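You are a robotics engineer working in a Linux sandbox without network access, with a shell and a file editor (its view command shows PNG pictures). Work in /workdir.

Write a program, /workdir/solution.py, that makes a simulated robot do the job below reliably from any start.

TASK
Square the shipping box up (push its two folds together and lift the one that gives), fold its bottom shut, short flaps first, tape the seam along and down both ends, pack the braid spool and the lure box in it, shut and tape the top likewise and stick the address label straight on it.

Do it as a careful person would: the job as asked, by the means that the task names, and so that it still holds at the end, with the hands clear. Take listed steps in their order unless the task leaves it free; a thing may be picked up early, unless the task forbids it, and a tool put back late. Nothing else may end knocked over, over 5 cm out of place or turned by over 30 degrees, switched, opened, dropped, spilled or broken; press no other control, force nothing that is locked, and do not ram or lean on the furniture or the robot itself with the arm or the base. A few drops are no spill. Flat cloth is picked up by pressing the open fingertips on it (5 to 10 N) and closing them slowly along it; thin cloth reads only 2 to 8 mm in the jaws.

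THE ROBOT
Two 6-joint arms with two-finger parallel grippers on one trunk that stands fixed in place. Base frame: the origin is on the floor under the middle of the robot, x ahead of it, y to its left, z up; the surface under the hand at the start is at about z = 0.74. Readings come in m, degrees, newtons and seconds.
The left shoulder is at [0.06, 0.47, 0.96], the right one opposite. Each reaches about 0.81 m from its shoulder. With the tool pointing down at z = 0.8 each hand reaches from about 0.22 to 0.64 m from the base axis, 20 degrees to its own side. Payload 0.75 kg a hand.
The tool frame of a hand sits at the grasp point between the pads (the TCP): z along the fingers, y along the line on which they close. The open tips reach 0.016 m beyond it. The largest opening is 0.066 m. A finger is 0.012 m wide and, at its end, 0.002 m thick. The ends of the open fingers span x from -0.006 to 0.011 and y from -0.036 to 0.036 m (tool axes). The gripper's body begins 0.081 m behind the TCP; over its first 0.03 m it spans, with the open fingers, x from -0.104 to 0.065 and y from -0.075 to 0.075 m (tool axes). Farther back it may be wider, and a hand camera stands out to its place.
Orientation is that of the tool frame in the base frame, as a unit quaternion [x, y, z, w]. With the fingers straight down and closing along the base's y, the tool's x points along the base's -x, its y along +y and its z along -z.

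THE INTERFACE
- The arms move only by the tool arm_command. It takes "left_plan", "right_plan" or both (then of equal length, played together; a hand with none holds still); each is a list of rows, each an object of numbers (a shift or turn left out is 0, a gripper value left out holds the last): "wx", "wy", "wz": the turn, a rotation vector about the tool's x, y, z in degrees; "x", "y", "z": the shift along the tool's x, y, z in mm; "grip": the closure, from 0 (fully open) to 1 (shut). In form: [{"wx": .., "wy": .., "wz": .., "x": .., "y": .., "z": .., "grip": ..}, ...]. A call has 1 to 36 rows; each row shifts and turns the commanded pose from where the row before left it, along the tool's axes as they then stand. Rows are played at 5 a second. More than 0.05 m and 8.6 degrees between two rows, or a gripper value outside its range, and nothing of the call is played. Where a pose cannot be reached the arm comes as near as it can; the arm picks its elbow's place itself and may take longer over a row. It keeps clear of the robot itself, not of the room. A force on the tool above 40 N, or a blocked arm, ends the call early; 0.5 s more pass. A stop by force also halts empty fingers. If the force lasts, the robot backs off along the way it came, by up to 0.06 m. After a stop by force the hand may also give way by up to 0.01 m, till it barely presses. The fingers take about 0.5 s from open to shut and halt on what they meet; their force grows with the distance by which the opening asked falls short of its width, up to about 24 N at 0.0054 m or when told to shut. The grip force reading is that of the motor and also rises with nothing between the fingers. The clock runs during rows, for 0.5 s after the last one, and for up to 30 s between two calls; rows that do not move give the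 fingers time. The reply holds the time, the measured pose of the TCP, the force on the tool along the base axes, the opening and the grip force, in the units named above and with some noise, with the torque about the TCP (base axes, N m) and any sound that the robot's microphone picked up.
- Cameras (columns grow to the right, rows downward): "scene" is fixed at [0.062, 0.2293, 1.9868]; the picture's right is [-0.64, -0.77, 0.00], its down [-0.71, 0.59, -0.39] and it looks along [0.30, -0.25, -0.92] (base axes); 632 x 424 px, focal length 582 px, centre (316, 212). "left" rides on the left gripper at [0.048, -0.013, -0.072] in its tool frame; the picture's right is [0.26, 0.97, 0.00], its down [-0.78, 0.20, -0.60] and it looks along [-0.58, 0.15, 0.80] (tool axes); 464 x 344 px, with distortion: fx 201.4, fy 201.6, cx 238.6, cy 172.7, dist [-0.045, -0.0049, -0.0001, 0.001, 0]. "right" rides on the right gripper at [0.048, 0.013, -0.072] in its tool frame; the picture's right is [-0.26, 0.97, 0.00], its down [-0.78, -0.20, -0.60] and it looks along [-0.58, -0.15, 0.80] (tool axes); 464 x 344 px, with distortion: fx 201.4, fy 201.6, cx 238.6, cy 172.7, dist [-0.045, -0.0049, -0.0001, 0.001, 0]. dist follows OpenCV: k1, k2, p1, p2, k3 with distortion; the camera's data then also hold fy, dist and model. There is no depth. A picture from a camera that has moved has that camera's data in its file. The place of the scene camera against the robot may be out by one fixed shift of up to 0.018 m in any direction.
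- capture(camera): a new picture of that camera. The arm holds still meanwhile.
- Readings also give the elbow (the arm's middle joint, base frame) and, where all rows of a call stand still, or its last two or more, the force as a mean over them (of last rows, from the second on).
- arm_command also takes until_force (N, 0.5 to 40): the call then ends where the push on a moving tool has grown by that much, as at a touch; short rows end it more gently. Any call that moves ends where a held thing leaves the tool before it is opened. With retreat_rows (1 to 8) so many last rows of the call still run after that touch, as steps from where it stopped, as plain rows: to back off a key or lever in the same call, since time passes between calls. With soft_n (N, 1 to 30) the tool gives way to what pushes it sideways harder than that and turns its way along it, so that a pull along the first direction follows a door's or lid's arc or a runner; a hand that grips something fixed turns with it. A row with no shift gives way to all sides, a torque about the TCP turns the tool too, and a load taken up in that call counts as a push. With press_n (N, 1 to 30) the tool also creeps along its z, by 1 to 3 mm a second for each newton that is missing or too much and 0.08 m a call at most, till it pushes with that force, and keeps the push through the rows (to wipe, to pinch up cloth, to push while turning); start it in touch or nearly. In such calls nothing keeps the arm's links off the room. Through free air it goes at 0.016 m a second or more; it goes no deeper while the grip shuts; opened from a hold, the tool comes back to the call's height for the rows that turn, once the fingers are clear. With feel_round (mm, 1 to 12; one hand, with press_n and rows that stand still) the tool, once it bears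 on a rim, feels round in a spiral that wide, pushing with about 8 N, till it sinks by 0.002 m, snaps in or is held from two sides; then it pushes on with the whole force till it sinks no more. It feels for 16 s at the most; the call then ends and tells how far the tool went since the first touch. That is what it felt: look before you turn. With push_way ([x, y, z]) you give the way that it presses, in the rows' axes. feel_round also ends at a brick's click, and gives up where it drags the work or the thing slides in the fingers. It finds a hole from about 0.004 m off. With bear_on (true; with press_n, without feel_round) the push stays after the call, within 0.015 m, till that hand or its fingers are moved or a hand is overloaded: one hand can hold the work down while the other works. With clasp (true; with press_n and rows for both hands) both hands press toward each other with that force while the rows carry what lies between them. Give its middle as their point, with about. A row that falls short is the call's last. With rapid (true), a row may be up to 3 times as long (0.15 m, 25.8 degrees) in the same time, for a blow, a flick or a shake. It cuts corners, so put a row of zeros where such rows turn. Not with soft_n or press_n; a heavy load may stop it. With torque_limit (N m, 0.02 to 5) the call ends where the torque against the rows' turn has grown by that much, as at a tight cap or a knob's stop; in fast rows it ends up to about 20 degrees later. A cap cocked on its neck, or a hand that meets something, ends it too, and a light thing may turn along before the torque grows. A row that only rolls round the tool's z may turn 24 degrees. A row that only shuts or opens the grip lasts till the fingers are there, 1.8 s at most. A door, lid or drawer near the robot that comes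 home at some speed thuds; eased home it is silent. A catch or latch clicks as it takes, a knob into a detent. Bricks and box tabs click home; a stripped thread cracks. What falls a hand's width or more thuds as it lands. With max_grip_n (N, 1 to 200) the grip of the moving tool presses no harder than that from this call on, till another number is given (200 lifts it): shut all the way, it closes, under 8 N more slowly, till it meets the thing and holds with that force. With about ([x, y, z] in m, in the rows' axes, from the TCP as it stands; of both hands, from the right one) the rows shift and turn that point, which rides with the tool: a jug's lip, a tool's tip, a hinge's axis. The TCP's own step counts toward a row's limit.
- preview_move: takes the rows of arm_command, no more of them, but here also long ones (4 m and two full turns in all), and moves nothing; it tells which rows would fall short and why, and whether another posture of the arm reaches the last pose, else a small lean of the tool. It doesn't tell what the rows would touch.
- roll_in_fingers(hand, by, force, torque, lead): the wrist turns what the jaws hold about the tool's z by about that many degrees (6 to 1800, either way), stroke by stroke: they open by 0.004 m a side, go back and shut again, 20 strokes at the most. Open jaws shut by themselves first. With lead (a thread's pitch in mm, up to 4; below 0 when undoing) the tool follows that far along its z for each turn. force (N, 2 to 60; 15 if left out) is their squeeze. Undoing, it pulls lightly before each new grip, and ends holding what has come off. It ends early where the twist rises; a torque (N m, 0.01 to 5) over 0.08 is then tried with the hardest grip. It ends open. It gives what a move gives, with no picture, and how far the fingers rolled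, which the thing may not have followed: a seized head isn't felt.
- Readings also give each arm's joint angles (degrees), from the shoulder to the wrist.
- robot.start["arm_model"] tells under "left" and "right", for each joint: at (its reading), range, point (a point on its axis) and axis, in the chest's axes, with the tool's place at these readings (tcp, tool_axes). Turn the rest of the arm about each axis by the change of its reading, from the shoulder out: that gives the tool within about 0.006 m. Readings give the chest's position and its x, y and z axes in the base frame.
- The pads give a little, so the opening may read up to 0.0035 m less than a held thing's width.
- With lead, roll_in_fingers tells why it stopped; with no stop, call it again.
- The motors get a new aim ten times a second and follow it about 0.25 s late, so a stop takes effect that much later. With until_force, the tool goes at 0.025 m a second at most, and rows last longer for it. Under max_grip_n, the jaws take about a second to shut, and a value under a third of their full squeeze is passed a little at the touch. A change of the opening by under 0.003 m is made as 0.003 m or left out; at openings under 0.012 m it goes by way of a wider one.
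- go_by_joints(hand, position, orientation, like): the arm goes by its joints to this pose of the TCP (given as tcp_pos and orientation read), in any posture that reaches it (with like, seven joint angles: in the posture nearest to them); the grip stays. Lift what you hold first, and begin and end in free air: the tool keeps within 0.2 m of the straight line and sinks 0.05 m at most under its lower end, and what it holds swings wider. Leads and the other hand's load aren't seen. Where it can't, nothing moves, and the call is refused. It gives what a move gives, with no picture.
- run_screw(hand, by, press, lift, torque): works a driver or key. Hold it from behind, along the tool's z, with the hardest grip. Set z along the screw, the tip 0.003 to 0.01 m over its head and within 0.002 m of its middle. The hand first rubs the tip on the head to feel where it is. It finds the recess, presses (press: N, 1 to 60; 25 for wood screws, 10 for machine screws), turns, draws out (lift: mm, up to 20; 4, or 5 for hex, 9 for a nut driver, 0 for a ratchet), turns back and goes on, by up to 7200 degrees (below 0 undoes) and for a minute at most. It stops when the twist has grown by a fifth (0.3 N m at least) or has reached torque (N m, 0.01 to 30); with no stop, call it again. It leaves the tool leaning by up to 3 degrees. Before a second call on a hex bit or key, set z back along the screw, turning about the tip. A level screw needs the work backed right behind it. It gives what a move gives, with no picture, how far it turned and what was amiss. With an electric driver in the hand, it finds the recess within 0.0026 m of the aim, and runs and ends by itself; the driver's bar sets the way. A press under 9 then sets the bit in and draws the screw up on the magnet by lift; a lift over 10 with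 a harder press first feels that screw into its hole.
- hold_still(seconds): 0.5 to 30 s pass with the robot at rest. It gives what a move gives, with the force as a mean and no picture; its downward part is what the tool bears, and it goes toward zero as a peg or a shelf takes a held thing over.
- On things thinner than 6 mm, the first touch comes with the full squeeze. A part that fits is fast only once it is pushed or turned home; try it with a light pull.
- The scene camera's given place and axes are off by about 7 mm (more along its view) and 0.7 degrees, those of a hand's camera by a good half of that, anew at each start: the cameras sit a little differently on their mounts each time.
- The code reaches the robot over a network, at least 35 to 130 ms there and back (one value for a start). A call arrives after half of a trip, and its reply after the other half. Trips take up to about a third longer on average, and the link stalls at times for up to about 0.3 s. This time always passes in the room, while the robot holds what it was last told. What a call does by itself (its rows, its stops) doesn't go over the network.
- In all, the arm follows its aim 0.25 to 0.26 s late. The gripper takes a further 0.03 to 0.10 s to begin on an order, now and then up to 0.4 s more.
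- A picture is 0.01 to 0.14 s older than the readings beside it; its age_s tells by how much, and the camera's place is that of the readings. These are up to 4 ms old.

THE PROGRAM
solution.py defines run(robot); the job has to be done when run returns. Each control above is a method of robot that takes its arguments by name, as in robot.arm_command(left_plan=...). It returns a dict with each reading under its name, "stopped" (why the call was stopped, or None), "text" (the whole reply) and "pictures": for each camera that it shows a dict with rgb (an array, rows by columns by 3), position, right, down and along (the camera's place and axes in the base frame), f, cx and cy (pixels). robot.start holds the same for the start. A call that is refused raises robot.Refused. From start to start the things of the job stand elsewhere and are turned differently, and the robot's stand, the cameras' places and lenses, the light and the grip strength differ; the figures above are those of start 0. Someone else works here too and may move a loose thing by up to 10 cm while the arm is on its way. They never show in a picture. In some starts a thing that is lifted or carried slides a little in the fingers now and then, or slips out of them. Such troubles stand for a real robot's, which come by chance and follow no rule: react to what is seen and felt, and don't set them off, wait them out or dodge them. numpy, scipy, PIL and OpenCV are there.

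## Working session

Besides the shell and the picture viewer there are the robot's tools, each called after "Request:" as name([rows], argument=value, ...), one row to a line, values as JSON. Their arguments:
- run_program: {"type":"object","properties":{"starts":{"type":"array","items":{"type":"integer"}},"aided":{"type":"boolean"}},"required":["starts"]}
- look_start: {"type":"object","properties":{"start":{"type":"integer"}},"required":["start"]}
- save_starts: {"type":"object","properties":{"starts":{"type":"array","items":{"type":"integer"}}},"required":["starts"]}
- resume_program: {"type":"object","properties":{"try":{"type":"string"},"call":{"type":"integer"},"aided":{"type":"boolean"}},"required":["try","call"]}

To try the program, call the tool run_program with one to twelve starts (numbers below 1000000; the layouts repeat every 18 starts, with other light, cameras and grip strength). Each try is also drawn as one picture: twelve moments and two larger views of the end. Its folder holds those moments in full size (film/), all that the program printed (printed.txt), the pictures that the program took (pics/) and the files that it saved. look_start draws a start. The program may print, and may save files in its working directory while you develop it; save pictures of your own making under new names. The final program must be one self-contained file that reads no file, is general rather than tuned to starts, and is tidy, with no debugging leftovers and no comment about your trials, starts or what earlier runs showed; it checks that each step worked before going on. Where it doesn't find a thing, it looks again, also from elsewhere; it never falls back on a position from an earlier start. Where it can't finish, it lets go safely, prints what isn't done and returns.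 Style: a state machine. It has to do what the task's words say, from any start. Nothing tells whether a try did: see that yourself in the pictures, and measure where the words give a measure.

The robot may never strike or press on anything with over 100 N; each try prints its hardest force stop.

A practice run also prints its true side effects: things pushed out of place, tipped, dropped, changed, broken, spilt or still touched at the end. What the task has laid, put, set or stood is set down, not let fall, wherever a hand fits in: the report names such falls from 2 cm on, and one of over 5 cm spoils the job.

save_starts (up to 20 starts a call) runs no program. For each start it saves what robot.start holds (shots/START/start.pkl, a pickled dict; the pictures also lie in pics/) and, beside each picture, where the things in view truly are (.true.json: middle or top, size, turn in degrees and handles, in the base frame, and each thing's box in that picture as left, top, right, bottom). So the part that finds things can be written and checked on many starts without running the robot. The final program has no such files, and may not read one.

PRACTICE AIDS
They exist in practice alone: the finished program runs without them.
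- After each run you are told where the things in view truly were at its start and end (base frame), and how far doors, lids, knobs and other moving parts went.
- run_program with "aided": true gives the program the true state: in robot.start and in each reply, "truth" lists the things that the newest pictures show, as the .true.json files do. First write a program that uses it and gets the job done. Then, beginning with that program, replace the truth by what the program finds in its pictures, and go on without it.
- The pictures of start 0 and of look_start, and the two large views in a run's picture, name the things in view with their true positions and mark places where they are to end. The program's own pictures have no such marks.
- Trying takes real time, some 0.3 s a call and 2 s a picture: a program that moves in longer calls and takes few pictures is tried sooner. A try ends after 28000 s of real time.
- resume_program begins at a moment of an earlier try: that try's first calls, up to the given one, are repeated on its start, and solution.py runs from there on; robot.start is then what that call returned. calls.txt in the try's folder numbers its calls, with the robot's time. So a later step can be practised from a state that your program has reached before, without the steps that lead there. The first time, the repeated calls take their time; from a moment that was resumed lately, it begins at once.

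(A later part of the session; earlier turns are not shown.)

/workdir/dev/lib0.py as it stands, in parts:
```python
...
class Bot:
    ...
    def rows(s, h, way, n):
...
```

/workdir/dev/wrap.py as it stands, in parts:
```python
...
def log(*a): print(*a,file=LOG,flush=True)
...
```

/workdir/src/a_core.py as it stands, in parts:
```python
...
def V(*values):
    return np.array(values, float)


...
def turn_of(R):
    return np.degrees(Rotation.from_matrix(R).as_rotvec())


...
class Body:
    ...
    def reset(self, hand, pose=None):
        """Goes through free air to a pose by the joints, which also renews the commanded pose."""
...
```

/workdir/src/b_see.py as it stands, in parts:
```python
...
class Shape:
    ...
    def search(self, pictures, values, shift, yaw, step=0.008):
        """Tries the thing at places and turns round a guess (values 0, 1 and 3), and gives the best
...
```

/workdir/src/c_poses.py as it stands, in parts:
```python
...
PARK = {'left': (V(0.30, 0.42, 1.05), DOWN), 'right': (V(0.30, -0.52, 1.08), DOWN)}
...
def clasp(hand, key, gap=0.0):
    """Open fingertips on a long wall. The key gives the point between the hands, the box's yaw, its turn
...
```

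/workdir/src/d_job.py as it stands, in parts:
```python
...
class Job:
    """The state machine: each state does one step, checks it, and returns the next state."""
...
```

```bash
cd /workdir && cat src/b_see.py
```

```text
# ------------------------------------------------------------------------------------ vision

class Picture:
    """An undistorted, white-balanced picture with its camera's pose and maps of its colours."""

    def __init__(self, camera, data, tint=None):
        self.camera, self.f, self.centre = camera, float(data['f']), V(data['cx'], data['cy'])
        rgb = np.asarray(data['rgb'])
        if data.get('dist') is not None:
            def lens(fy):
                return np.array([[self.f, 0, data['cx']], [0, fy, data['cy']], [0, 0, 1]])
            rgb = cv2.undistort(rgb, lens(data.get('fy', self.f)), np.array(data['dist'], float), None, lens(self.f))
        self.size = V(rgb.shape[1], rgb.shape[0])
        u, _, vt = np.linalg.svd(np.column_stack([data['right'], data['down'], data['along']]))
        self.pose = np.array(data['position'], float), u @ vt
        smooth = cv2.GaussianBlur(rgb.astype('f4'), (0, 0), 0.7)
        self.tint = self.grey_tint(smooth) if tint is None else tint
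        self.rgb = smooth * self.tint
        self.screens, self.maps = None, {}

    @staticmethod
    def grey_tint(rgb):
        pixels = rgb[::2, ::2].reshape(-1, 3)
        pixels = pixels[(pixels.min(1) > 50) & (pixels.max(1) < 245)]
        casts, cast = np.log(pixels[:, [0, 2]] / pixels[:, [1]]), np.zeros(2)
        for radius in (0.22, 0.12, 0.06):
            near = np.linalg.norm(casts - cast, axis=1) < radius
            if near.any():
                cast = np.median(casts[near], 0)
        return np.exp(-V(cast[0], 0, cast[1])).astype('f4')

    def colour(self, name):
        """How much each pixel is of a colour, from 0 to 1."""
        if name not in self.maps:
            r, g, b = cv2.split(self.rgb)
            warm, red = (r - b) / (r + b + 14), (r - g) / (r + g + 14)
            self.maps[name] = np.clip({
                'warm': lambda: warm,
                'card': lambda: warm / 0.2 * (r > g),
                'orange': lambda: np.minimum((red - 0.08) / 0.1, (g - b) / (np.abs(r - b) + 10) * 8 - 0.5),
                'tape': lambda: np.minimum((warm - 0.27) / 0.2, (g - b) / (np.abs(r - b) + 10) * 8 - 1),
                'red': lambda: np.minimum(red / 0.25, 2 - (g - b) / (np.abs(r - b) + 10) * 7),
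                'white': lambda: np.minimum(b, r) / 200,
            }[name](), 0, 1).astype('f4')
        return self.maps[name]

    def sample(self, image, pixels):
        flat = np.nan_to_num(pixels).reshape(-1, 2).astype('f4')
        flat = np.pad(flat, ((0, -len(flat) % 1024), (0, 0))).reshape(-1, 1024, 2)
        if not len(flat):
            return np.zeros(pixels.shape[:-1] + image.shape[2:])
        values = cv2.remap(image, flat, None, cv2.INTER_LINEAR, borderMode=cv2.BORDER_REPLICATE)
        return values.reshape(-1, *image.shape[2:])[:pixels.size // 2].reshape(pixels.shape[:-1] + image.shape[2:])

    def depth(self, points):
        return (points - self.pose[0]) @ self.pose[1][:, 2]

    def project(self, points):
        local = (points - self.pose[0]) @ self.pose[1]
        return self.centre + self.f * local[..., :2] / np.maximum(local[..., 2:], 1e-3)

    def inside(self, pixels):
        return ((pixels > 4) & (pixels < self.size - 5)).all(-1)

    def hits(self, pixels, solids):
        """The depth of the nearest block behind each pixel, inf where there is none."""
        middles, axes, halves = solids
        rays = np.column_stack([(pixels - self.centre) / self.f, np.ones(len(pixels))]) @ self.pose[1].T
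        start = np.einsum('bi,bij->bj', self.pose[0] - middles, axes)[:, None]
        way = rays @ axes
        way = np.where(np.abs(way) < 1e-9, 1e-9, way)
        t0, t1 = (-halves[:, None] - start) / way, (halves[:, None] - start) / way
        near, far = np.minimum(t0, t1).max(2), np.maximum(t0, t1).min(2)
        return np.where((near <= far) & (far > 0), near, np.inf).min(0)

    def shows(self, points):
        """Which points lie in the picture and are not hidden by the robot."""
        pixels, depth = self.project(points), self.depth(points)
        return self.inside(pixels) & (depth > 0.03) & (self.hits(pixels, self.screens) > depth - 0.002)

    def hidden(self):
        """A map of the pixels that the robot covers."""
        if 'hidden' not in self.maps:
            columns, rows = np.meshgrid(np.arange(3, self.size[0], 6), np.arange(3, self.size[1], 6))
            covered = np.isfinite(self.hits(np.column_stack([columns.ravel(), rows.ravel()]), self.screens))
            self.maps['hidden'] = cv2.resize(covered.reshape(rows.shape).astype('f4'), self.rgb.shape[1::-1])
        return self.maps['hidden']

    def edges(self, colour, pixels, normals, reach):
        """Where the colour ends along each normal, and whether it ends there clearly."""
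        offsets = np.arange(-reach - 3, reach + 3.1, 0.5)
        values = self.sample(self.colour(colour), pixels[:, None] + offsets[:, None] * normals[:, None])
        total = np.cumsum(np.pad(values, ((0, 0), (1, 0))), 1)
        drop = (2 * total[:, 6:-6] - total[:, :-12] - total[:, 12:]) / 6
        offsets = offsets[5:-6] + 0.25
        rows = np.arange(len(pixels))
        best = np.clip(np.argmax(drop - 0.25 * (offsets / reach) ** 2, 1), 1, len(offsets) - 2)
        before, peak, after = (drop[rows, best + k] for k in (-1, 0, 1))
        fine = np.clip(0.5 * (before - after) / np.minimum(before - 2 * peak + after, -1e-6), -1, 1)
        return pixels + (offsets[best] + 0.5 * fine)[:, None] * normals, peak > 0.3


class Shape:
    """A thing of one colour. `build` makes its blocks from a vector of values; of the blocks
    named in `discs` only the ellipse in their x-y plane counts."""

    def __init__(self, colour, build, discs=(), pitch=0.012):
        self.colour, self.build, self.discs, self.pitch = colour, build, discs, pitch

    def edge_points(self, solids):
        """Points on all edges: the block of each, its place in that block and the edge's direction."""
        ids, places, ways = [], [], []
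        for i, half in enumerate(solids[2]):
            if i in self.discs:
                angles = np.linspace(0, 2 * math.pi, 32, endpoint=False)
                ring = np.column_stack([np.cos(angles), np.sin(angles), 0 * angles])
                found = [(ring * half, np.cross(Z, ring))]
            else:
                found = []
                for axis, s1, s2 in itertools.product(np.flatnonzero(half > 0.005), (-1, 1), (-1, 1)):
                    t = np.linspace(-1, 1, int(2 * half[axis] / self.pitch) + 3)[1:-1]
                    place = np.roll(np.column_stack([t, 0 * t + s1, 0 * t + s2]), axis, 1)
                    found.append((place * half, np.tile(np.eye(3)[axis], (len(t), 1))))
            for place, way in found:
                ids += [i] * len(place)
                places.append(place)
                ways.append(way)
        return np.array(ids), np.vstack(places), np.vstack(ways)

    @staticmethod
    def points(solids, ids, places):
        return solids[0][ids] + np.einsum('nij,nj->ni', solids[1][ids], places)

    def outline(self, picture, values, whole=False):
        """The points of the outline that a picture shows (or all), with their pixels and outward normals."""
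        solids = self.build(values)
        ids, places, ways = self.edge_points(solids)
        points = self.points(solids, ids, places)
        keep = picture.depth(points) > 0.05 if whole else picture.shows(points)
        ids, places, ways = ids[keep], places[keep], ways[keep]
        pixels = picture.project(self.points(solids, ids, places))
        along = picture.project(self.points(solids, ids, places + 1e-4 * ways)) - pixels
        normals = along[:, ::-1] * V(1, -1) / (np.linalg.norm(along, axis=1, keepdims=True) + 1e-12)
        round_ = np.isin(ids, self.discs)
        inward = picture.project(self.points(solids, ids, places * 0.9)) - pixels
        flat = tuple(np.delete(column, self.discs, 0) for column in solids)

        def free(distance):
            if not len(flat[0]):
                return np.ones(len(ids), bool)
            return np.isinf(picture.hits(pixels + distance * normals, flat))
        ahead, behind = free(0.05), free(-0.05)
        normals[np.where(round_, (inward * normals).sum(1) > 0, behind)] *= -1
        keep = free(2) & free(5) & (round_ | ((ahead != behind) & ~free(-2) & ~free(-4)))
        return ids[keep], places[keep], pixels[keep], normals[keep]

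    def fit(self, pictures, values, spread, reaches=(12, 6, 3, 3), adjust=None, extra=None, also=()):
        """Fits the values to the pictures, each held near its guess by its spread (0 fixes it).

        `adjust` sets the pictures' poses from the values, `extra` adds residuals in pixels, and
        `also` names shapes of other colours that share the values.
        Gives the values, the share of the outline that lies on an edge, and the values' spreads.
        """
        guess, spread = np.array(values, float), np.array(spread, float)
        free, z = np.flatnonzero(spread), np.zeros(np.count_nonzero(spread))

        def unpack(z):
            x = guess.copy()
            x[free] += z * spread[free]
            if adjust:
                adjust(x)
            return x

        def residuals(z):
            x = unpack(z)
            solids = {shape: shape.build(x) for shape in (self, *also)}
            parts = [((picture.project(self.points(solids[shape], ids, places)) - found) * normals).sum(1)
                     for shape, picture, ids, places, found, normals in matches]
            return np.concatenate(parts + ([extra(x)] if extra else []))

        for reach in reaches:
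            x, matches, total = unpack(z), [], 0
            for shape, picture in itertools.product((self, *also), pictures):
                ids, places, pixels, normals = shape.outline(picture, x)
                found, clear = picture.edges(shape.colour, pixels, normals, reach)
                matches.append((shape, picture, ids[clear], places[clear], found[clear], normals[clear]))
                total += len(ids)
            r = residuals(z)
            J = np.column_stack([(residuals(z + 1e-3 * e) - r) / 1e-3 for e in np.eye(len(z))])
            z0 = z
            for _ in range(5):
                now = r + J @ (z - z0)
                weights = 1 / (1 + (now / (reach / 4)) ** 2) / (0.6 + reach / 8) ** 2
                information = J.T @ (J * weights[:, None]) + np.eye(len(z))
                z = z - np.linalg.solve(information, J.T @ (weights * now) + z)
        share = np.count_nonzero(np.abs(residuals(z)) < 1.5) / max(total, 20)
        left = np.zeros(len(guess))
        left[free] = spread[free] * np.sqrt(np.diag(np.linalg.inv(information)))
        return unpack(z), share, left

    def evidence(self, pictures, values):
        """How well the colour ends at the outline, summed along it."""
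        total = 0
        for picture in pictures:
            _, _, pixels, normals = self.outline(picture, values)
            inner, outer = (picture.sample(picture.colour(self.colour), pixels + k * normals) for k in (-4, 4))
            total += (inner - outer - 0.35).sum()
        return total

    def search(self, pictures, values, shift, yaw, step=0.008):
        """Tries the thing at places and turns round a guess (values 0, 1 and 3), and gives the best
        one with the contrast across its outline."""
        values = np.array(values, float)
        grid = np.arange(-shift, shift + 1e-6, step)
        moves = np.array([(dx, dy, 0) for dx in grid for dy in grid])
        best = -1, values
        for turned in np.arange(-yaw, yaw + 1e-6, 5):
            x = values.copy()
            x[3] += turned
            score, count = np.zeros(len(moves)), np.zeros(len(moves))
            for picture in pictures:
                ids, places, _, normals = self.outline(picture, x, whole=True)
                some = slice(None, None, len(ids) // 60 + 1)
                points = self.points(self.build(x), ids[some], places[some]) + moves[:, None]
                pixels = picture.project(points)
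                across = normals[some] * (0.75 * step * picture.f / np.maximum(picture.depth(points), 0.05))[..., None]
                seen = picture.inside(pixels) & (picture.sample(picture.hidden(), pixels) < 0.5)
                colour = picture.colour(self.colour)
                score += ((picture.sample(colour, pixels - across) - picture.sample(colour, pixels + across)) * seen).sum(1)
                count += seen.sum(1)
            score /= np.maximum(count, 0.7 * count.max() + 10)
            if score.max() > best[0]:
                x[:2] += moves[score.argmax(), :2]
                best = score.max(), x
        return best[1], best[0]


class Thing:
    """A rigid thing, given as parts of one colour each: (colour, blocks, which of them are discs)."""

    def __init__(self, *parts):
        self.parts = parts

    @staticmethod
    def pose(base, x):
        return base[0] + base[1] @ x[:3], base[1] @ turn(Z * x[3]) @ turn((x[4], x[5], 0))

    def shapes(self, base):
        return [Shape(colour, lambda x, slabs=slabs: blocks(slabs, *self.pose(base, x)), discs, 0.006)
                for colour, slabs, discs in self.parts]

    def fit(self, pictures, pose, spread, reaches=(24, 12, 6, 3, 3)):
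        """The pose that fits the pictures, and the share of the outline that bears it out."""
        first, *others = self.shapes(pose)
        x, share, _ = first.fit(pictures, np.zeros(6), spread, reaches, also=others)
        return self.pose(pose, x), share

    def refit(self, pictures, pose):
        return self.fit(pictures, pose, (0.01, 0.01, 0, 5, 0, 0))

    def find(self, pictures, middle, shift, yaw):
        """Seeks the thing as it lies, round a place and within so many degrees."""
        origin = np.zeros(3), np.eye(3)
        x, contrast = self.shapes(origin)[0].search(pictures, np.r_[middle, 0, 0, 0], shift, yaw, 0.008 if yaw else 0.005)
        pose, share = self.refit(pictures, self.pose(origin, x))
        return pose, share * (contrast > 0.35)


def prism(middle, radius, half_height, n):
    """Blocks that together make a cylinder."""
    return [(middle, rot(Z, angle), V(radius * cosd(60 / n), radius * sind(90 / n), half_height))
            for angle in np.arange(n) * 180 / n]


def disc(middle, radius):
    return middle, np.eye(3), V(radius, radius, 0)


# The tape gun's frame sits in its handle where that is gripped: x to the nose, z up as it lies.
ROLLER, NOSE = V(0.19, -0.034, 0.003), V(0.195, 0, -0.029)
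GUN = Thing(('red', [slab(-0.107, 0.021, -0.011, 0.011, -0.014, 0.014), disc(V(0.082, 0.027, 0.027), 0.036)], (1,)),
            ('tape', prism(V(0.082, 0.027, 0.003), 0.053, 0.024, 12) + prism(ROLLER, 0.014, 0.024, 4)
             + [(V(0.1525, 0.006, 0.003), rot(Z, -60.7), V(0.056, 0.0005, 0.024))], ()))
LURE = Thing(('orange', [slab(-0.065, 0.065, -0.0225, 0.0225, 0, 0.035)], ()))
SPOOL = Thing(('white', [disc(0.04 * Z, 0.022)], (0,)))
LABEL = Thing(('white', [slab(-0.057, 0.057, -0.038, 0.038, -0.0001, 0.0001)], ()))

FLAT = np.eye(3)
STANDING = np.column_stack([-Z, X, -Y])
FRONT, FAR, BACK, NEAR = range(4)


class Box:
    """The shipping box: the middle of its walls, its axes, its corner angle and its flaps' angles.

    The first four flaps are those of the end that is worked on. Its x runs from that end to the
    other, its y along the front wall, its z toward the back wall.
    """

    def __init__(self, middle, axes, corner=90.0, flaps=np.zeros(8)):
        self.middle, self.axes, self.corner, self.flaps = np.array(middle, float), axes, corner, np.array(flaps, float)

    def values(self):
        return np.r_[self.middle, 0, 0, 0, self.corner, self.flaps]

    def changed(self, x):
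        return Box(x[:3], turn((x[4], x[5], 0)) @ rot(Z, x[3]) @ self.axes, x[6], x[7:15])

    def moved(self, middle, axes=None, corner=None):
        return Box(middle, self.axes if axes is None else axes, corner or self.corner, self.flaps)

    def toward(self, other, part):
        middle, axes = blend((self.middle, self.axes), (other.middle, other.axes), part)
        return self.moved(middle, axes, self.corner + (other.corner - self.corner) * part)

    def way_to(self, other, shift=0.012, angle=3.0):
        n = max(steps_between((self.middle, self.axes), (other.middle, other.axes), shift, angle),
                math.ceil(abs(other.corner - self.corner) / angle))
        return [self.toward(other, k / n) for k in range(1, n + 1)]

    def near(self, other, shift, angle):
        return steps_between((self.middle, self.axes), (other.middle, other.axes), shift, angle) == 1

    def shape(self):
        return Shape('card', lambda x: self.changed(x).panels())

    def side(self):
        """From the front wall to the back wall, in the box's axes."""
        return 0.17 * V(0, -cosd(self.corner), sind(self.corner))

    def panels(self):
        a, d = V(0, -0.12, 0) - self.side() / 2, V(0, 0.12, 0) - self.side() / 2
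        ring, slabs = [a, d, -a, -d, a], []
        for wall in range(4):
            length = (0.24, 0.17)[wall % 2]
            along = (ring[wall + 1] - ring[wall]) / length
            inward = V(0, -along[2], along[1])
            middle = (ring[wall] + ring[wall + 1]) / 2 - 0.002 * inward
            slabs.append((middle, np.array([X, along, inward]).T, (0.0505, length / 2, 0.002)))
            for end, up in ((0, -X), (4, X)):
                c, s = cosd(self.flaps[end + wall]), sind(self.flaps[end + wall])
                out = c * up + s * inward
                slabs.append((middle + (0.051, 0.047)[wall % 2] * up + 0.0425 * out,
                              np.array([out, along, c * inward - s * up]).T, (0.0425, length / 2 - 0.003, 0.002)))
        return blocks(slabs, self.middle, self.axes)

    def yaw(self):
        return heading(self.axes[:, 1])

    def rim(self):
        """Of the standing box: the middle of its upper rim, and axes along the seam, to the front and up."""
        return self.middle + 0.051 * Z, rot(Z, self.yaw())

    def on_front(self, x, y, z=0.0):
        """A point from the middle of the front wall's inner face."""
        return self.middle + self.axes @ (V(x, y, z) - self.side() / 2)

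    def on_back(self, x, y, z=0.0):
        """A point from the middle of the back wall's inner face."""
        return self.middle + self.axes @ (V(x, y, z) + self.side() / 2)


def tape_shown(pictures, rim, along, down):
    """Whether the picture with the best view shows tape on the seam, or so far down an end of the box."""
    m, S = rim
    points = m + np.array([(along, across, 0.002 - down) for across in (-0.05, -0.008, 0.008, 0.05)]) @ S.T
    outward = S[:, 0] * np.sign(along) if down else Z

    def view(picture):
        ray = picture.pose[0] - points[1]
        return picture.f * (ray @ outward) / (ray @ ray)
    seeing = [picture for picture in pictures if view(picture) > 60 and picture.shows(points).all()]
    if not seeing:
        return None
    picture = max(seeing, key=view)
    return picture.sample(picture.colour('warm'), picture.project(points)) @ V(-0.5, 0.5, 0.5, -0.5) > 0.06


class Eyes:
    """Takes pictures and gives them their true poses."""

    ARM_SPREAD = V(1, 0.5, 0.5, 3, 3, 3, 0.004, 0.004, 0.003, 0.005, 0.005, 0.005, 0.3, 0.3, 0.3)
    SCENE_SPREAD = V(0.012, 0.012, 0.015, 0.7, 0.7, 0.7)
    FINGERTIPS = np.array([(0.0065, -0.033, 0.016), (0.0065, 0.033, 0.016)])

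    def __init__(self, body):
        self.body, self.tints = body, {}
        self.errors = {'scene': np.zeros(6), 'left': np.zeros(15), 'right': np.zeros(15)}

    def take(self, *cameras):
        pictures = []
        for camera in cameras:
            picture = Picture(camera, self.body.call('capture', camera=camera)['pictures'][camera], self.tints.get(camera))
            self.tints[camera], picture.given = picture.tint, picture.pose
            if camera in HANDS:
                p, R = self.body.read_pose(camera)
                picture.q, picture.given = self.body.read_joints(camera), (R.T @ (picture.pose[0] - p), R.T @ picture.pose[1])
            picture.screens = self.body.outline(camera)
            self.place(picture, self.errors[camera])
            pictures.append(picture)
        return pictures

    @staticmethod
    def place(picture, error):
        """Sets a picture's pose by its camera's errors; for a hand's camera those of the joints and the base come first."""
        p, R = picture.given[0] + error[-6:-3], turn(error[-3:]) @ picture.given[1]
        if picture.camera in HANDS:
            tcp, tool = fk(picture.camera, picture.q + error[:6])[:2]
            picture.tool = tcp + error[6:9], tool
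            p, R = picture.tool[0] + tool @ p, tool @ R
        picture.pose = p, R

    def fingertips(self, pictures):
        """The pixels of the two open fingertips, which stay dark in all pictures of a hand's camera."""
        first = pictures[0]
        light = np.percentile([picture.rgb.max(2) for picture in pictures], 80, axis=0)
        pixels = []
        for side, (u, v) in zip((1, -1), first.project(first.tool[0] + self.FINGERTIPS @ first.tool[1].T).astype(int)):
            window = cv2.resize(light[v - 30:v + 30, u - 30:u + 30], None, fx=4, fy=4)
            rows, columns = np.nonzero(window < 0.5 * (np.percentile(window, 5) + np.percentile(window, 80)))
            tip = np.argmax(side * columns - 1.2 * rows)
            pixels.append((u - 30.4 + columns[tip] / 4, v - 30.4 + rows[tip] / 4))
        return np.array(pixels)

    def calibrate(self, pictures, box):
        """Fits the errors of both arms and all cameras, and the flat box, to pictures of that box."""
        parts = {'scene': slice(15, 21), 'left': slice(21, 36), 'right': slice(36, 51)}
        own = {hand: [picture for picture in pictures if picture.camera == hand] for hand in HANDS}
        tips = {hand: self.fingertips(own[hand]) for hand in HANDS}

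        def adjust(x):
            for picture in pictures:
                self.place(picture, x[parts[picture.camera]])

        def tip_residuals(_):
            views = [own[hand][0] for hand in HANDS]
            return np.tile([view.project(view.tool[0] + self.FINGERTIPS @ view.tool[1].T) - tips[view.camera]
                            for view in views], 6).ravel()

        spread = np.r_[0.02, 0.02, 0, 3, np.zeros(11), self.SCENE_SPREAD, self.ARM_SPREAD, self.ARM_SPREAD]
        x, share, _ = box.shape().fit(pictures, np.r_[box.values(), np.zeros(36)], spread, (32, 24, 16, 8, 4, 3, 3),
                                      adjust, tip_residuals)
        self.errors = {camera: x[part] for camera, part in parts.items()}
        for hand, arm in self.body.arms.items():
            arm.zero, arm.base = self.errors[hand][:6], self.errors[hand][6:9]
        return box.changed(x), share
```

```bash
cd /workdir && ls runs | tail -12; for s in 4 5 6 8 10 13; do echo "== $s"; grep -i "out of reach" runs/096_start$s/log.txt | cut -c1-420 | head -4; done; cat dev/S dev/H
```

```text
095_start1
095_start2
095_start3
096_start10
096_start12
096_start13
096_start17
096_start4
096_start5
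096_start6
096_start8
096_start9
== 4
    !! None ["right hand out of reach, approached as far as the arm can: row 2 (row 2: the arm would meet the robot's body; short by 0.022 m and 1.0 degrees)"]
    !! None ["right hand out of reach, approached as far as the arm can: row 2 (row 2: the arm would meet the robot's body; short by 0.022 m and 1.0 degrees)"]
    !! None ["right hand out of reach, approached as far as the arm can: row 2 (row 2: the arm would meet the robot's body; short by 0.023 m and 1.0 degrees)"]
    !! None ["right hand out of reach, approached as far as the arm can: row 2 (row 2: the arm would meet the robot's body; short by 0.023 m and 0.0 degrees)"]
== 5
    !! None ["right hand out of reach, approached as far as the arm can: row 4 (row 4: the arm can't take that pose from this posture; short by 0.003 m and 2.0 degrees)"]
    !! None ["right hand out of reach, approached as far as the arm can: row 1 (row 1: the arm would meet the robot's body; short by 0.006 m and 0.0 degrees)"]
    !! None ["right hand out of reach, approached as far as the arm can: row 1 (row 1: the arm would meet the robot's body; short by 0.006 m and 0.0 degrees)"]
    !! None ["right hand out of reach, approached as far as the arm can: row 1 (row 1: the arm would meet the robot's body; short by 0.008 m and 0.0 degrees)"]
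== 6
    !! None ["right hand out of reach, approached as far as the arm can: row 2 (row 2: the arm would meet the robot's body; short by 0.016 m and 0.0 degrees)"]
    !! None ["right hand out of reach, approached as far as the arm can: row 2 (row 2: the arm would meet the robot's body; short by 0.021 m and 0.0 degrees)"]
    !! None ["right hand out of reach, approached as far as the arm can: row 2 (row 2: the arm would meet the robot's body; short by 0.021 m and 0.0 degrees)"]
    !! None ["right hand out of reach, approached as far as the arm can: row 2 (row 2: the arm would meet the robot's body; short by 0.02 m and 0.0 degrees)"]
== 8
    !! None ["right hand out of reach, approached as far as the arm can: row 4 (row 4: the arm can't take that pose from this posture; short by 0.004 m and 2.0 degrees)"]
    !! None ["right hand out of reach, approached as far as the arm can: row 2 (row 2: the arm would meet the robot's body; short by 0.015 m and 0.0 degrees)"]
    !! None ["right hand out of reach, approached as far as the arm can: row 2 (row 2: the arm would meet the robot's body; short by 0.014 m and 0.0 degrees)"]
    !! None ["right hand out of reach, approached as far as the arm can: row 2 (row 2: the arm would meet the robot's body; short by 0.017 m and 0.0 degrees)"]
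== 10
    !! None ["right hand out of reach, approached as far as the arm can: row 2 (row 2: the arm would meet the robot's body; short by 0.023 m and 1.0 degrees)"]
    !! None ["right hand out of reach, approached as far as the arm can: row 1 (row 1: the arm would meet the robot's body; short by 0.005 m and 0.0 degrees)"]
    !! None ["right hand out of reach, approached as far as the arm can: row 1 (row 1: the arm would meet the robot's body; short by 0.005 m and 0.0 degrees)"]
    !! None ["right hand out of reach, approached as far as the arm can: row 2 (row 2: the arm would meet the robot's body; short by 0.022 m and 1.0 degrees)"]
== 13
    !! None ["right hand out of reach, approached as far as the arm can: row 2 (row 2: the arm would meet the robot's body; short by 0.012 m and 0.0 degrees)"]
    !! None ["right hand out of reach, approached as far as the arm can: row 2 (row 2: the arm would meet the robot's body; short by 0.016 m and 1.0 degrees)"]
    !! None ["right hand out of reach, approached as far as the arm can: row 2 (row 2: the arm would meet the robot's body; short by 0.016 m and 1.0 degrees)"]
#!/usr/bin/env python3
# S try : one summary per start
import sys,glob,re,itertools
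for d in sorted(glob.glob(f'/workdir/runs/{int(sys.argv[1]):03d}_start*'),key=lambda d:int(d.split('start')[1])):
    if len(sys.argv)>2 and d.split('start')[1] not in sys.argv[2:]: continue
    L=open(d+'/log.txt').read().split('\n'); out=[]; n=''
    for l in L:
        if l.startswith('#'): n=l.split()[0]
        if l.startswith('=='): w=l.split(); out.append(''.join(x[:2].title() for x in w[1].split('_'))+w[6])
        m=re.search(r'SING. -?\d+|LIM. -([3-9]|\d\d)',l)
        if m: out.append('('+m[0].replace(' ','')+')')
        if '!!' in l:
            if 'heard' in l:
                h=set(re.findall(r'[a-z]+',l.split('heard')[1]))-{'rip','snap'}
                if h: out.append('('+n+','.join(h)+')')
            if 'None' not in l or 'reach' in l: out.append('('+n+l[7:75]+')')
        if 'TAPE' in l: out.append('(T'+','.join(l.split()[2:])[:-3]+')')
        if 'TROUBLE' in l: out.append('('+l.strip()[:60]+')')
    print(d.split('start')[1]+':',' '.join(k for k,_ in itertools.groupby(out)),n,'|',open(d+'/printed.txt').read().strip()[-200:].replace('\n',' '))
#!/bin/bash
# very compact log
C=300 /workdir/dev/G "$@" | grep -v '^ *File\|^ *[~^]\+$\|^    [a-z].*(' | sed -E 's/ w6[0-9.]* g[0-9]*//g; s/ g[0-9]+//g; s/ F [-0-9]* [-0-9]* [-0-9]*//g; s/ \[90 90 90 90\]//; s/ t[0-9]+ \|/ |/; s/ yaw / y/' | cut -c1-${C:-150}
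```

```bash
cd /workdir && cat dev/mk.py; ls dev; cat dev/x1.py; grep -l preview dev/*.py
```

```text
import sys,glob,pickle
# mk.py [final] [stop=state[:end]] [from=try:start:state[:end[:nth]]] [as=state]
src=''.join(open(f).read() for f in sorted(glob.glob('/workdir/src/[a-z]_*.py')))
A=dict((a.split('=')+[''])[:2] for a in sys.argv[1:])
if 'final' not in A:
    st=(A.get('stop','')+':0').split(':'); res=None
    if 'from' in A:
        t,s,state,*more=A['from'].split(':'); d=glob.glob(f'/workdir/runs/{int(t):03d}_start{s}')[0]; H=pickle.load(open(d+'/hist.pkl','rb'))
        ns=[n for n,(k,p) in H.items() if k==state and pickle.loads(p)[2]['end']==int((more+[0])[0])]; n=ns[int(more[1]) if len(more)>1 else 0]
        res=(n,H[n][1],A.get('as')); print(d.split('/')[-1],n)
    src+=open('/workdir/dev/wrap.py').read()+f'\nSTOP={(st[0],int(st[1]))!r}\nRESUME={res!r}\n'
    if 'x' in A: src+=open('/workdir/dev/'+A['x']).read()
compile(src,'s','exec'); open('/workdir/solution.py','w').write(src)
G
H
L
P
S
b.py
cal1.py
cal2.py
chk.py
crop.py
e1.py
e2.py
e3.py
e4.py
e5.py
ed.py
f1.py
f2.py
f3.py
f4.py
f5.py
fitlag.py
g1.py
g2.py
g3.py
g4.py
gun2.py
label.py
layouts.py
lib.py
lib0.py
lib1.py
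mk.py
mont.py
pack.py
pick.py
rect.py
see.py
sized.py
src.py
t.py
t2.py
t3.py
t4.py
t5.py
t6.py
t7.py
tab.py
turn.py
util.py
v.py
wrap.py
x.py
x1.py

_pl=Job.press_label
def pl(self):
    _pl(self); body=self.body; m,S=self.box.rim()
    body.swing(0.9,{'right':1},right=dab(m+S@V(0.03,0.041,0.03),S)); body.move(0.005,right=dab(m+S@V(0.03,0.041,-0.002),S))
    body.move(0.005,right=dab(m+S@V(0.0,0.041,-0.002),S)); self.see_label(); return 'leave'
Job.press_label=pl
dev/e1.py
dev/f2.py
```

```bash
cd /workdir && cat dev/w*.py | head -120; C=200 dev/H 96 4 '== turn_over' 8 | head -14
```

```text
# ======== development wrapper
import pickle,time
np.set_printoptions(suppress=True,linewidth=200)
LOG=open('log.txt','w')
def log(*a): print(*a,file=LOG,flush=True)
class D: n=0; truth=[]; job=None; hist={}; pics=[]; cpu=0
def mm(v): return ' '.join(str(int(round(x*1000))) for x in v)
def thing(name): return next((t for t in D.truth or [] if t['name']==name),None)
def true_box():
    T=D.truth or []
    W={t['name'].split()[2]:t for t in T if t['name'].startswith('shipping box') and t['name'].endswith('wall') and 'axis' in t}
    F={t['name'].split()[2]+t['name'].split()[3][0]:t for t in T if t['name'].startswith('shipping box') and t['name'].endswith('flap')}
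    if not W or not F: return None
    k,w=next(iter(W.items())); x=-unit(w['axis']); al=w['now'] if k!='back' else 180-w['now']; fl=np.full(8,np.nan); out=[]
    for name,t in F.items():
        ax=unit(t['axis']); ax=unit(ax-x*(ax@x)); side=name[:-1]; s=1 if name[-1]=='b' else -1; tdir=ax*s
        fl[(0 if s>0 else 4)+('front','left','back','right').index(side)]=t['now']
        y={'front':tdir,'back':-tdir,'left':rot(x,-(180-al))@tdir,'right':rot(x,al)@tdir}[side]
        B=np.column_stack([x,y,np.cross(x,y)]); d=V(0,-cosd(al),sind(al))*0.17; n=V(0,sind(al),cosd(al))*0.002
        m={'front':V(0,0,-.002),'back':d+V(0,0,0.002),'left':V(0,.12,0)+d/2+n,'right':V(0,-.12,0)+d/2-n}[side]
        out.append((V(*t['pivot'])-B@(m-d/2+V(-s*(0.051 if side in('front','back') else 0.047),0,0)),B))
    u,_,vt=np.linalg.svd(sum(o[1] for o in out))
    b=Box(np.mean([o[0] for o in out],0),u@vt,al,fl)
    return Box(b.middle,b.axes@rot(Z,180),180-al,fl[[4,7,6,5,0,3,2,1]]) if b.axes[2,0]>0.5 else b
def fl(b): return ' '.join('?' if np.isnan(v) else f'{v:.0f}' for v in b.flaps)
def boxline(b): return f"{mm(b.middle)} yaw {heading(b.axes[:,1]):.0f} up {b.axes[2,0]:.2f} c{b.corner:.0f} [{fl(b)}]"
def true_gun(tool,shift=0):
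    t=thing('red tape gun')
    if not t: return None
    P,R=tool; c=V(*t['centre'])+shift; h=V(*t['handles'][0])+shift; gy=-R[:,1]; d=c-h; gx=unit(d-gy*(d@gy)); gz=np.cross(gx,gy)
    de=math.degrees(math.atan2(d@gy,d@gx))-10.4; G=rot(gz,de)@np.column_stack([gx,gy,gz])
    return c+G@V(-0.05,-0.017,0),G,math.degrees(math.atan2(gx@R[:,0],gx@R[:,2])),de
_call=Body.call; D.was=''
def call(self,name,**kw):
    r=_call(self,name,**kw); D.n+=1
    if 'truth' in r: D.truth=r['truth']
    if name=='capture': log(f"#{D.n} cap {kw['camera']}"); return r
    hands=[h for h in HANDS if h+'_plan' in kw or kw.get('hand')==h]
    o=f"#{D.n} t{r['t']:.0f}"
    for h in hands: o+=f" |{h[0]} {mm(self.pose(h)[0])} e {mm(self.lag(h))} F {' '.join(f'{v:.0f}' for v in r[h+'_ft_force'])} w{self.opening(h)*1000:.1f} g{r[h+'_grip_force']:.0f}"
    if 'right' in hands and 0.015<self.opening('right')<0.03 and thing('red tape gun'):
        tool=self.pose('right'); g=true_gun(tool,getattr(D.job,'dev_shift',0)); o+=f" GUN {mm(tool[1].T@(g[0]-tool[0]))} psi {g[2]:.0f} de {g[3]:.0f}"
        b=true_box()
        if b and g[0][2]>0.9:
            m=b.middle+0.051*Z+getattr(D.job,'dev_shift',0); S=rot(Z,wrap(heading(b.axes[:,1])+35,180)-35); gx=S.T@g[1][:,0]
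            o+=f" Q {mm(S.T@(g[0]+g[1]@V(0.19,-0.033,0.003)-m))} tilt {math.degrees(math.atan2(gx[0],-gx[2])):.0f} off {math.degrees(math.asin(gx[1])):.0f}"
    for h,(a,b) in D.worst.items():
        if a<8: o+=f" SING{h[0]} {a:.0f}"
        if b<3: o+=f" LIM{h[0]} {b:.0f}"
    D.worst={}
    b=true_box(); now=boxline(b) if b else ''
    if D.job and D.job.state in('pick_item','place_item','pick_label','stick_label','turn_over'):
        for k in (['address label'] if 'label' in D.job.state else ['braid spool','lure box']):
            t=thing(k); v=t and f" {k[:1].upper()} {mm(t['centre'])} y{t['yaw']:.0f} t{t['tilt']:.0f}"
            if v and v!=D.__dict__.get(k): o+=v; setattr(D,k,v)
    if now!=D.was: o+=' || '+now
    D.was=now; log(o)
    extra=[l for l in r['text'].split('\n') if not l.startswith(('t:','left_','right_','chest','left joints','right joints','stops so far','stopped in'))]
    if extra or r['stopped']: log('    !!',str(r['stopped'])[:150],str(extra)[:260])
    return r
Body.call=call
_aim=Arm.aim; D.worst={}
def aim(self,pose):
    r=_aim(self,pose); a,b=D.worst.get(self.hand,(99,99)); D.worst[self.hand]=min(a,self.q[4]),min(b,margin(self.hand,pose)); return r
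Arm.aim=aim
_take=Eyes.take
def take(self,*cams):
    ps=_take(self,*cams)
    for p in ps: pickle.dump((p.camera,np.clip(p.rgb,0,255).astype('u1'),p.f,p.centre,p.pose,getattr(p,'tool',None),p.screens,D.truth),open(f'p{D.n-len(ps)+1+ps.index(p):04d}.pkl','wb'))
    return ps
Eyes.take=take
_fit=Shape.fit
def fit(self,pictures,values,spread,*a,**k):
    r=_fit(self,pictures,values,spread,*a,**k); log(f"      fit {self.colour} share {r[1]:.2f}"); return r
Shape.fit=fit
_see=Job.see_box
def see(self,*a,**k):
    b=_see(self,*a,**k); t=true_box()
    if t and not hasattr(self,'dev_shift'): self.dev_shift=(b.middle-t.middle)*V(1,1,0)
    log('      seen',boxline(b),*(('ERR',mm(b.middle-t.middle),turn_of(b.axes@t.axes.T).round(1),f'c{b.corner-t.corner:.0f}') if t else ())); return b
Job.see_box=see
_roller=Job.see_roller
def roller(self,*a):
    r=_roller(self,*a); log('      roller',mm(r),'held',mm(self.held[0]),round(math.degrees(math.acos(self.held[1][2,0]))),'aside',round(self.aside*1000),'flex',round(self.flex)); return r
Job.see_roller=roller
_tfit=Thing.refit
def tfit(self,*a):
    r=_tfit(self,*a); log('      thing',mm(r[0][0]),round(heading(r[0][1][:,0]))); return r
Thing.refit=tfit
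_ts=tape_shown
def tape_shown(p,rim,a,d):
    r=_ts(p,rim,a,d)
    if not r: log('      TAPE missing',round(a*1000),round(d*1000),r)
    return r
_step=Job.step
def step(self,state):
    robot=self.body.robot; last=self.body.last; self.body.robot=None; self.body.last=None
    D.hist[D.n]=(state,pickle.dumps(Job.__dict__ and flatten(self))); self.body.robot=robot; self.body.last=last; pickle.dump(D.hist,open('hist.pkl','wb'))
    log(f"== {state} end {self.end} at call {D.n} cpu {time.process_time():.0f}")
    if state==STOP[0] and self.end==STOP[1]: return None
    r=_step(self,state)
    if r=='recover': log('   TROUBLE in',state)
    if state=='survey':
        for k,e in self.eyes.errors.items(): log('   ',k,(e*np.where(np.abs(Eyes.ARM_SPREAD[-len(e):])<0.1,1000,1)).round(1))
    return r
Job.step=step
def flatten(o):
    if type(o).__name__ in('Job','Body','Eyes','Arm','Box','Gun','Item'): return ('@',type(o).__name__,{k:flatten(v) for k,v in o.__dict__.items() if not(isinstance(o,Eyes) and k=='body') and k not in('seen','pictures')})
    if isinstance(o,dict): return {k:flatten(v) for k,v in o.items()}
    return o
def restore(o,into=None):
    if isinstance(o,tuple) and len(o)==3 and isinstance(o[0],str) and o[0]=='@':
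        x=into if into is not None else object.__new__(globals()[o[1]])
        for k,v in o[2].items():
            if k not in('robot','last'): setattr(x,k,restore(v,getattr(x,k,None) if k in('body','eyes') else None))
        return x
    if isinstance(o,dict): return {k:restore(v) for k,v in o.items()}
    return o
def run(robot):
== turn_over end 0 at call 232 cpu 32
#233 |l 441 35 968 e 1 1 0 |r 281 -58 1076 e -1 124 127 B 410 85 760 y-173 t0 L 389 234 757 y-20 t0 || 367 -71 876 y-36 c88
#234 |l 441 35 968 e 1 1 0 |r 281 -183 946 e -1 -2 -2 || 368 -71 876 y-36 c88
   seen 362 -73 876 y-37 c88 ERR -6 -3 0 [ 0.   0.  -1.2] c-0 < 0.88>
#236 |l 441 35 924 e 4 5 46 |r 280 -183 923 e -5 -5 64
    ["right hand out of reach, approached as far as the arm can: row 2 (row 2: the arm would meet the robot's body; short by 0.022 m and 1.0 degrees)"]
   TROUBLE in turn_over
```

```bash
cd /workdir && sed -n 120,140p dev/wrap.py; cat dev/f2.py | head -40; cat dev/g3.py; for s in 1 3; do C=170 dev/H 95 $s '== turn_over' 4 | head -5; done; for s in 5 6 8 10 13; do grep -A6 '== turn_over' runs/096_start$s/log.txt | grep seen | head -1; done
```

```text
def run(robot):
    D.truth=robot.start.get('truth')
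    if RESUME:
        D.n=RESUME[0]
        if 'left_tcp_pos' not in robot.start: robot.start=robot.hold_still(seconds=0.5); D.n+=1
    job=D.job=Job(robot)
    if RESUME:
        job.dev_shift=V(-0.006,0.001,0)
        restore(pickle.loads(RESUME[1]),job); job.visits[job.state,job.end+job.packed]-=1; job.state=RESUME[2] or job.state
    try: job.run()
    except Exception as e:
        import traceback; log(traceback.format_exc()); print('EXC',repr(e)[:200])
import re
def preview(b,h,poses):
    p,R=b.arm[h].cmd; rows=[]
    for c in poses:
        d=R.T@(c[0]-p)*1000; rv=np.degrees(Rot.from_matrix(R.T@c[1]).as_rotvec())
        rows.append({k:float(v) for k,v in dict(x=d[0],y=d[1],z=d[2],wx=rv[0],wy=rv[1],wz=rv[2]).items()}); p,R=c
    return b.call('preview_move',**{h+'_plan':rows})['text']
def exp(b):
    b.sync('left',V(0.33,0.4,1.1),DOWN); b.sync('right',V(0.33,-0.2,1.0),DOWN)
    first=True
    def scan(tag,R,z,y=-0.25,x0=0.36):
        nonlocal first
        xs=np.arange(x0,x0-0.17,-0.005)[:34]
        t=preview(b,'right',[(V(x0,y,1.0),R)]+[(V(x,y,z),R) for x in xs])
        if first: log(t); first=False
        m=re.search(r'row[s]? (\d+)',t)
        log(tag,'z',z,'y',y,'first bad x',None if not m else round(xs[max(0,int(m.group(1))-2)],3), 'body' if 'body' in t else t[:100])
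    for yaw in (0,90,180,-90):
        for z in (0.76,0.80,0.85,0.9):
            scan(f'yaw{yaw}',rot(Z,yaw)@DOWN,z)
    for ln in (-20,20,40,60):
        for z in (0.76,0.85,0.92):
            scan(f'lean{ln}',lean(-X,ln,rot(Z,0)@DOWN),z,x0=0.42 if ln>30 else 0.36)
    for z in (0.78,0.85,0.92):
        scan('side',frame_x(Y,-Z),z,y=-0.1)
    for y in (0,-0.1,-0.4,-0.5): scan('y',DOWN,0.76,y=y)
from src import *
exec(open('g2.py').read().split('\nfor z')[0])
box=Box((0.395,-0.115,BOTTOM_UP_Z),rot(Z,-38)@STANDING)
s=open('../src/d_job.py').read(); a=s.index("        low, high, end ="); exec('if 1:\n'+s[a:s.index("        def hands",a)])
for a,b in zip(keys,keys[1:]):
    for h in HANDS: rep(str(b[3:]),h,[clasp(h,k) for k in np.linspace(a,b,9)])
== turn_over end 0 at call 228 cpu 30
#229 |l 469 -8 964 e 0 0 -4 |r 340 -127 1089 e 27 99 140 LIMl -3 B 436 177 760 y-137 t0 L 342 328 757 y112 t0 || 390 -115 876 y-36 c88
#230 |l 469 -8 964 e 0 0 -4 |r 314 -228 945 e 0 -2 -3 || 390 -115 876 y-36 c88
== turn_over end 0 at call 227 cpu 30
#228 |l 471 5 973 e 1 2 5 |r 328 -95 1095 e 19 115 147 LIMl -3 B 383 111 760 y-95 t0 L 285 92 757 y105 t0 || 388 -99 876 y-37 c88
#229 |l 471 5 973 e 1 2 5 |r 309 -209 950 e 0 0 2 || 388 -99 876 y-37 c88
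      seen 348 -70 876 yaw -35 up -1.00 c87 [90 90 90 90 0 0 0 0] ERR 2 -4 0 [ 0.   0.  -1.1] c-1
      seen 379 -94 876 yaw -38 up -1.00 c89 [90 90 90 90 0 0 0 0] ERR -1 4 0 [ 0.   0.  -0.5] c1
      seen 392 -107 876 yaw -37 up -1.00 c88 [90 90 90 90 0 0 0 0] ERR 1 0 0 [0.  0.  0.2] c-0
      seen 391 -103 876 yaw -39 up -1.00 c87 [90 90 90 90 0 0 0 0] ERR -6 6 0 [0.  0.  0.3] c-1
      seen 379 -95 876 yaw -31 up -1.00 c87 [90 90 90 90 0 0 0 0] ERR 1 -2 0 [ 0.   0.  -0.7] c-1
```

```bash
cd /workdir && cat > dev/x2.py <<'E'

import re
def preview(body,h,poses):
    p,R=body.arms[h].command; rows=[]
    for c in poses:
        rows.append(dict(zip(('x','y','z','wx','wy','wz'),np.r_[R.T@(c[0]-p)*1000,turn_of(R.T@c[1])].tolist()))); p,R=c
    return body.robot.preview_move(**{h+'_plan':rows})['text']
def probe(self):
    body=self.body; body.reset('left',PARK['left']); body.reset('right',clasp('right',V(0.39,-0.115,1.0,-30,0,0,10)))
    out=[]; first=True
    for yaw in (-42,-35,-25,-10):
      for x in (0.31,0.33,0.35,0.37,0.39):
        row=[]
        for slant in (0,8,16,24,32,40):
            zs=np.arange(0.96,0.82,-0.004)[:35]
            poses=[clasp('right',V(x,-0.115+(0.39-x),z,yaw,0,0,slant),0.02) for z in zs]
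            t=preview(body,'right',poses); m=re.search(r'row[s]? (\d+)',t)
            if first: log(t); first=False
            k=int(m.group(1)) if m and 'body' in t else None
            out.append((poses,k,t)); row.append('-' if k is None else str(round(zs[min(k,34)]*1000)))
        log(yaw,x,*row)
    pickle.dump(out,open('probe.pkl','wb'))
Job.survey=probe
E
python3 dev/mk.py x=x2.py
```

```text
(no output)
```

Request:
run_program(starts=[4], aided=true)

```text
start 4: the program ran to its end; ended at 10 s after 122 calls; force stops 0; side effects: none; picture: runs/097_start4/film.png
truly, at the start (base frame, m): shipping box middle [0.45, -0.09, 0.742], turned -90.0 degrees; braid spool middle [0.41, 0.085, 0.76], turned -173.0 degrees; shipping box inside top [0.405, -0.09, 0.828], turned -90.0 degrees; lure box middle [0.389, 0.234, 0.757], turned -20.0 degrees; address label middle [0.57, 0.14, 0.815], turned -90.0 degrees; shipping box front bottom flap middle [0.356, -0.09, 0.742], turned to 0.0 degrees (shut 90.0, open 0.0); shipping box left bottom flap middle [0.36, -0.055, 0.749], turned to 0.0 degrees (shut 90.0, open 0.0); shipping box back bottom flap middle [0.356, -0.26, 0.752], turned to 0.0 degrees (shut 90.0, open 0.0); shipping box left wall middle [0.45, -0.055, 0.749], turned to 2.0 degrees (shut 90.0, open 0.0); shipping box back wall middle [0.45, -0.26, 0.752], turned to 178.0 degrees (shut 90.0, open 0.0); label feeder middle [0.596, 0.14, 0.777], turned -90.0 degrees; shipping box left top flap middle [0.54, -0.055, 0.749], turned to 0.0 degrees (shut 90.0, open 0.0); shipping box front top flap middle [0.544, -0.09, 0.742], turned to 0.0 degrees (shut 90.0, open 0.0); shipping box back top flap middle [0.544, -0.26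, 0.752], turned to 0.0 degrees (shut 90.0, open 0.0); black crank grip middle [0.48, 0.485, 0.766], turned -90.0 degrees; gold cap nut middle [0.55, 0.5, 0.757], turned -90.0 degrees
truly, at the end (base frame, m): shipping box middle [0.45, -0.09, 0.742], turned -90.0 degrees; braid spool middle [0.41, 0.085, 0.76], turned -173.0 degrees; shipping box inside top [0.405, -0.09, 0.828], turned -90.0 degrees; lure box middle [0.389, 0.234, 0.757], turned -20.0 degrees; address label middle [0.57, 0.14, 0.815], turned -90.0 degrees; shipping box back bottom flap middle [0.356, -0.26, 0.752], turned to 0.0 degrees (shut 90.0, open 0.0); shipping box front bottom flap middle [0.356, -0.09, 0.742], turned to 0.0 degrees (shut 90.0, open 0.0); shipping box back wall middle [0.45, -0.26, 0.752], turned to 178.0 degrees (shut 90.0, open 0.0); shipping box left bottom flap middle [0.36, -0.055, 0.749], turned to 0.0 degrees (shut 90.0, open 0.0); shipping box left wall middle [0.45, -0.055, 0.749], turned to 2.0 degrees (shut 90.0, open 0.0); shipping box back top flap middle [0.544, -0.26, 0.752], turned to 0.0 degrees (shut 90.0, open 0.0); black crank grip middle [0.48, 0.485, 0.766], turned -90.0 degrees; shipping box front top flap middle [0.544, -0.09, 0.742], turned to 0.0 degrees (shut 90.0, open 0.0); shipping box left top flap middle [0.54, -0.055, 0.749], turned to 0.0 degrees (shut 90.0, open 0.0); flanged drag sleeve middle [0.48, 0.57, 0.759], turned -90.0 degrees; gold cap nut middle [0.55, 0.5, 0.757], turned -90.0 degrees
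truly, parts that move: shipping box front bottom flap turns from 90 (shut) to 0 (open) degrees: 0 at the start, 0 to 0 on the way, 0 at the end; shipping box left bottom flap turns from 90 (shut) to 0 (open) degrees: 0 at the start, 0 to 0 on the way, 0 at the end; shipping box back bottom flap turns from 90 (shut) to 0 (open) degrees: 0 at the start, 0 to 0 on the way, 0 at the end; shipping box left wall turns from 90 (shut) to 0 (open) degrees: 2 at the start, 2 to 2 on the way, 2 at the end; shipping box back wall turns from 90 (shut) to 0 (open) degrees: 178 at the start, 178 to 178 on the way, 178 at the end; shipping box left top flap turns from 90 (shut) to 0 (open) degrees: 0 at the start, 0 to 0 on the way, 0 at the end; shipping box front top flap turns from 90 (shut) to 0 (open) degrees: 0 at the start, 0 to 0 on the way, 0 at the end; shipping box back top flap turns from 90 (shut) to 0 (open) degrees: 0 at the start, 0 to 0 on the way, 0 at the end
Not done: square the box up, fold the bottom shut, tape the bottom, pack the box, fold the top shut, tape the top, stick the label on
```

```bash
cd /workdir && cut -c1-300 runs/097_start4/log.txt
```

```text
== survey end 0 at call 0 cpu 1
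#1 t1 |l 304 418 1051 e 4 -3 1 F 4 -0 2 w66.1 g0 || 450 -175 747 yaw 90 up 0.00 c2 [0 0 0 ? 0 0 0 ?]
#2 t5 |r 341 -203 1000 e 1 3 -2 F 5 2 -3 w66.1 g0
right hand would fall short: row 1, 2, 3, 4, 5, 6, 7, 8, 9, 10, 11, 12, 13, 14, 15, 16, 17, 18, 19, 20, 21, 22, 23, 24, 25, 26, 27, 28, 29, 30, 31, 32, 33, 34, 35 (row 1: joint 4 at its end (1 is at the shoulder); short by 0.069 m and 9.0 degrees; no clear posture reaches the last pose from here)
-42 0.31 - - - - 860 844
-42 0.33 - - - 880 860 844
-42 0.35 - - - 880 860 840
-42 0.37 - - 900 880 852 828
-42 0.39 916 900 884 864 - -
-35 0.31 - - 900 880 860 844
-35 0.33 - 916 900 880 860 840
-35 0.35 932 916 896 876 848 824
-35 0.37 920 900 884 860 - -
-35 0.39 836 - - - - -
-25 0.31 936 916 900 876 848 824
-25 0.33 928 908 884 860 - -
-25 0.35 - - - - - -
-25 0.37 - - - - - -
-25 0.39 - - - - - -
-10 0.31 - - - - - -
-10 0.33 - - - - - -
-10 0.35 - - - - - -
-10 0.37 - - - - - -
-10 0.39 - - - - - -
    scene [0. 0. 0. 0. 0. 0.]
    left [0. 0. 0. 0. 0. 0. 0. 0. 0. 0. 0. 0. 0. 0. 0.]
    right [0. 0. 0. 0. 0. 0. 0. 0. 0. 0. 0. 0. 0. 0. 0.]
```

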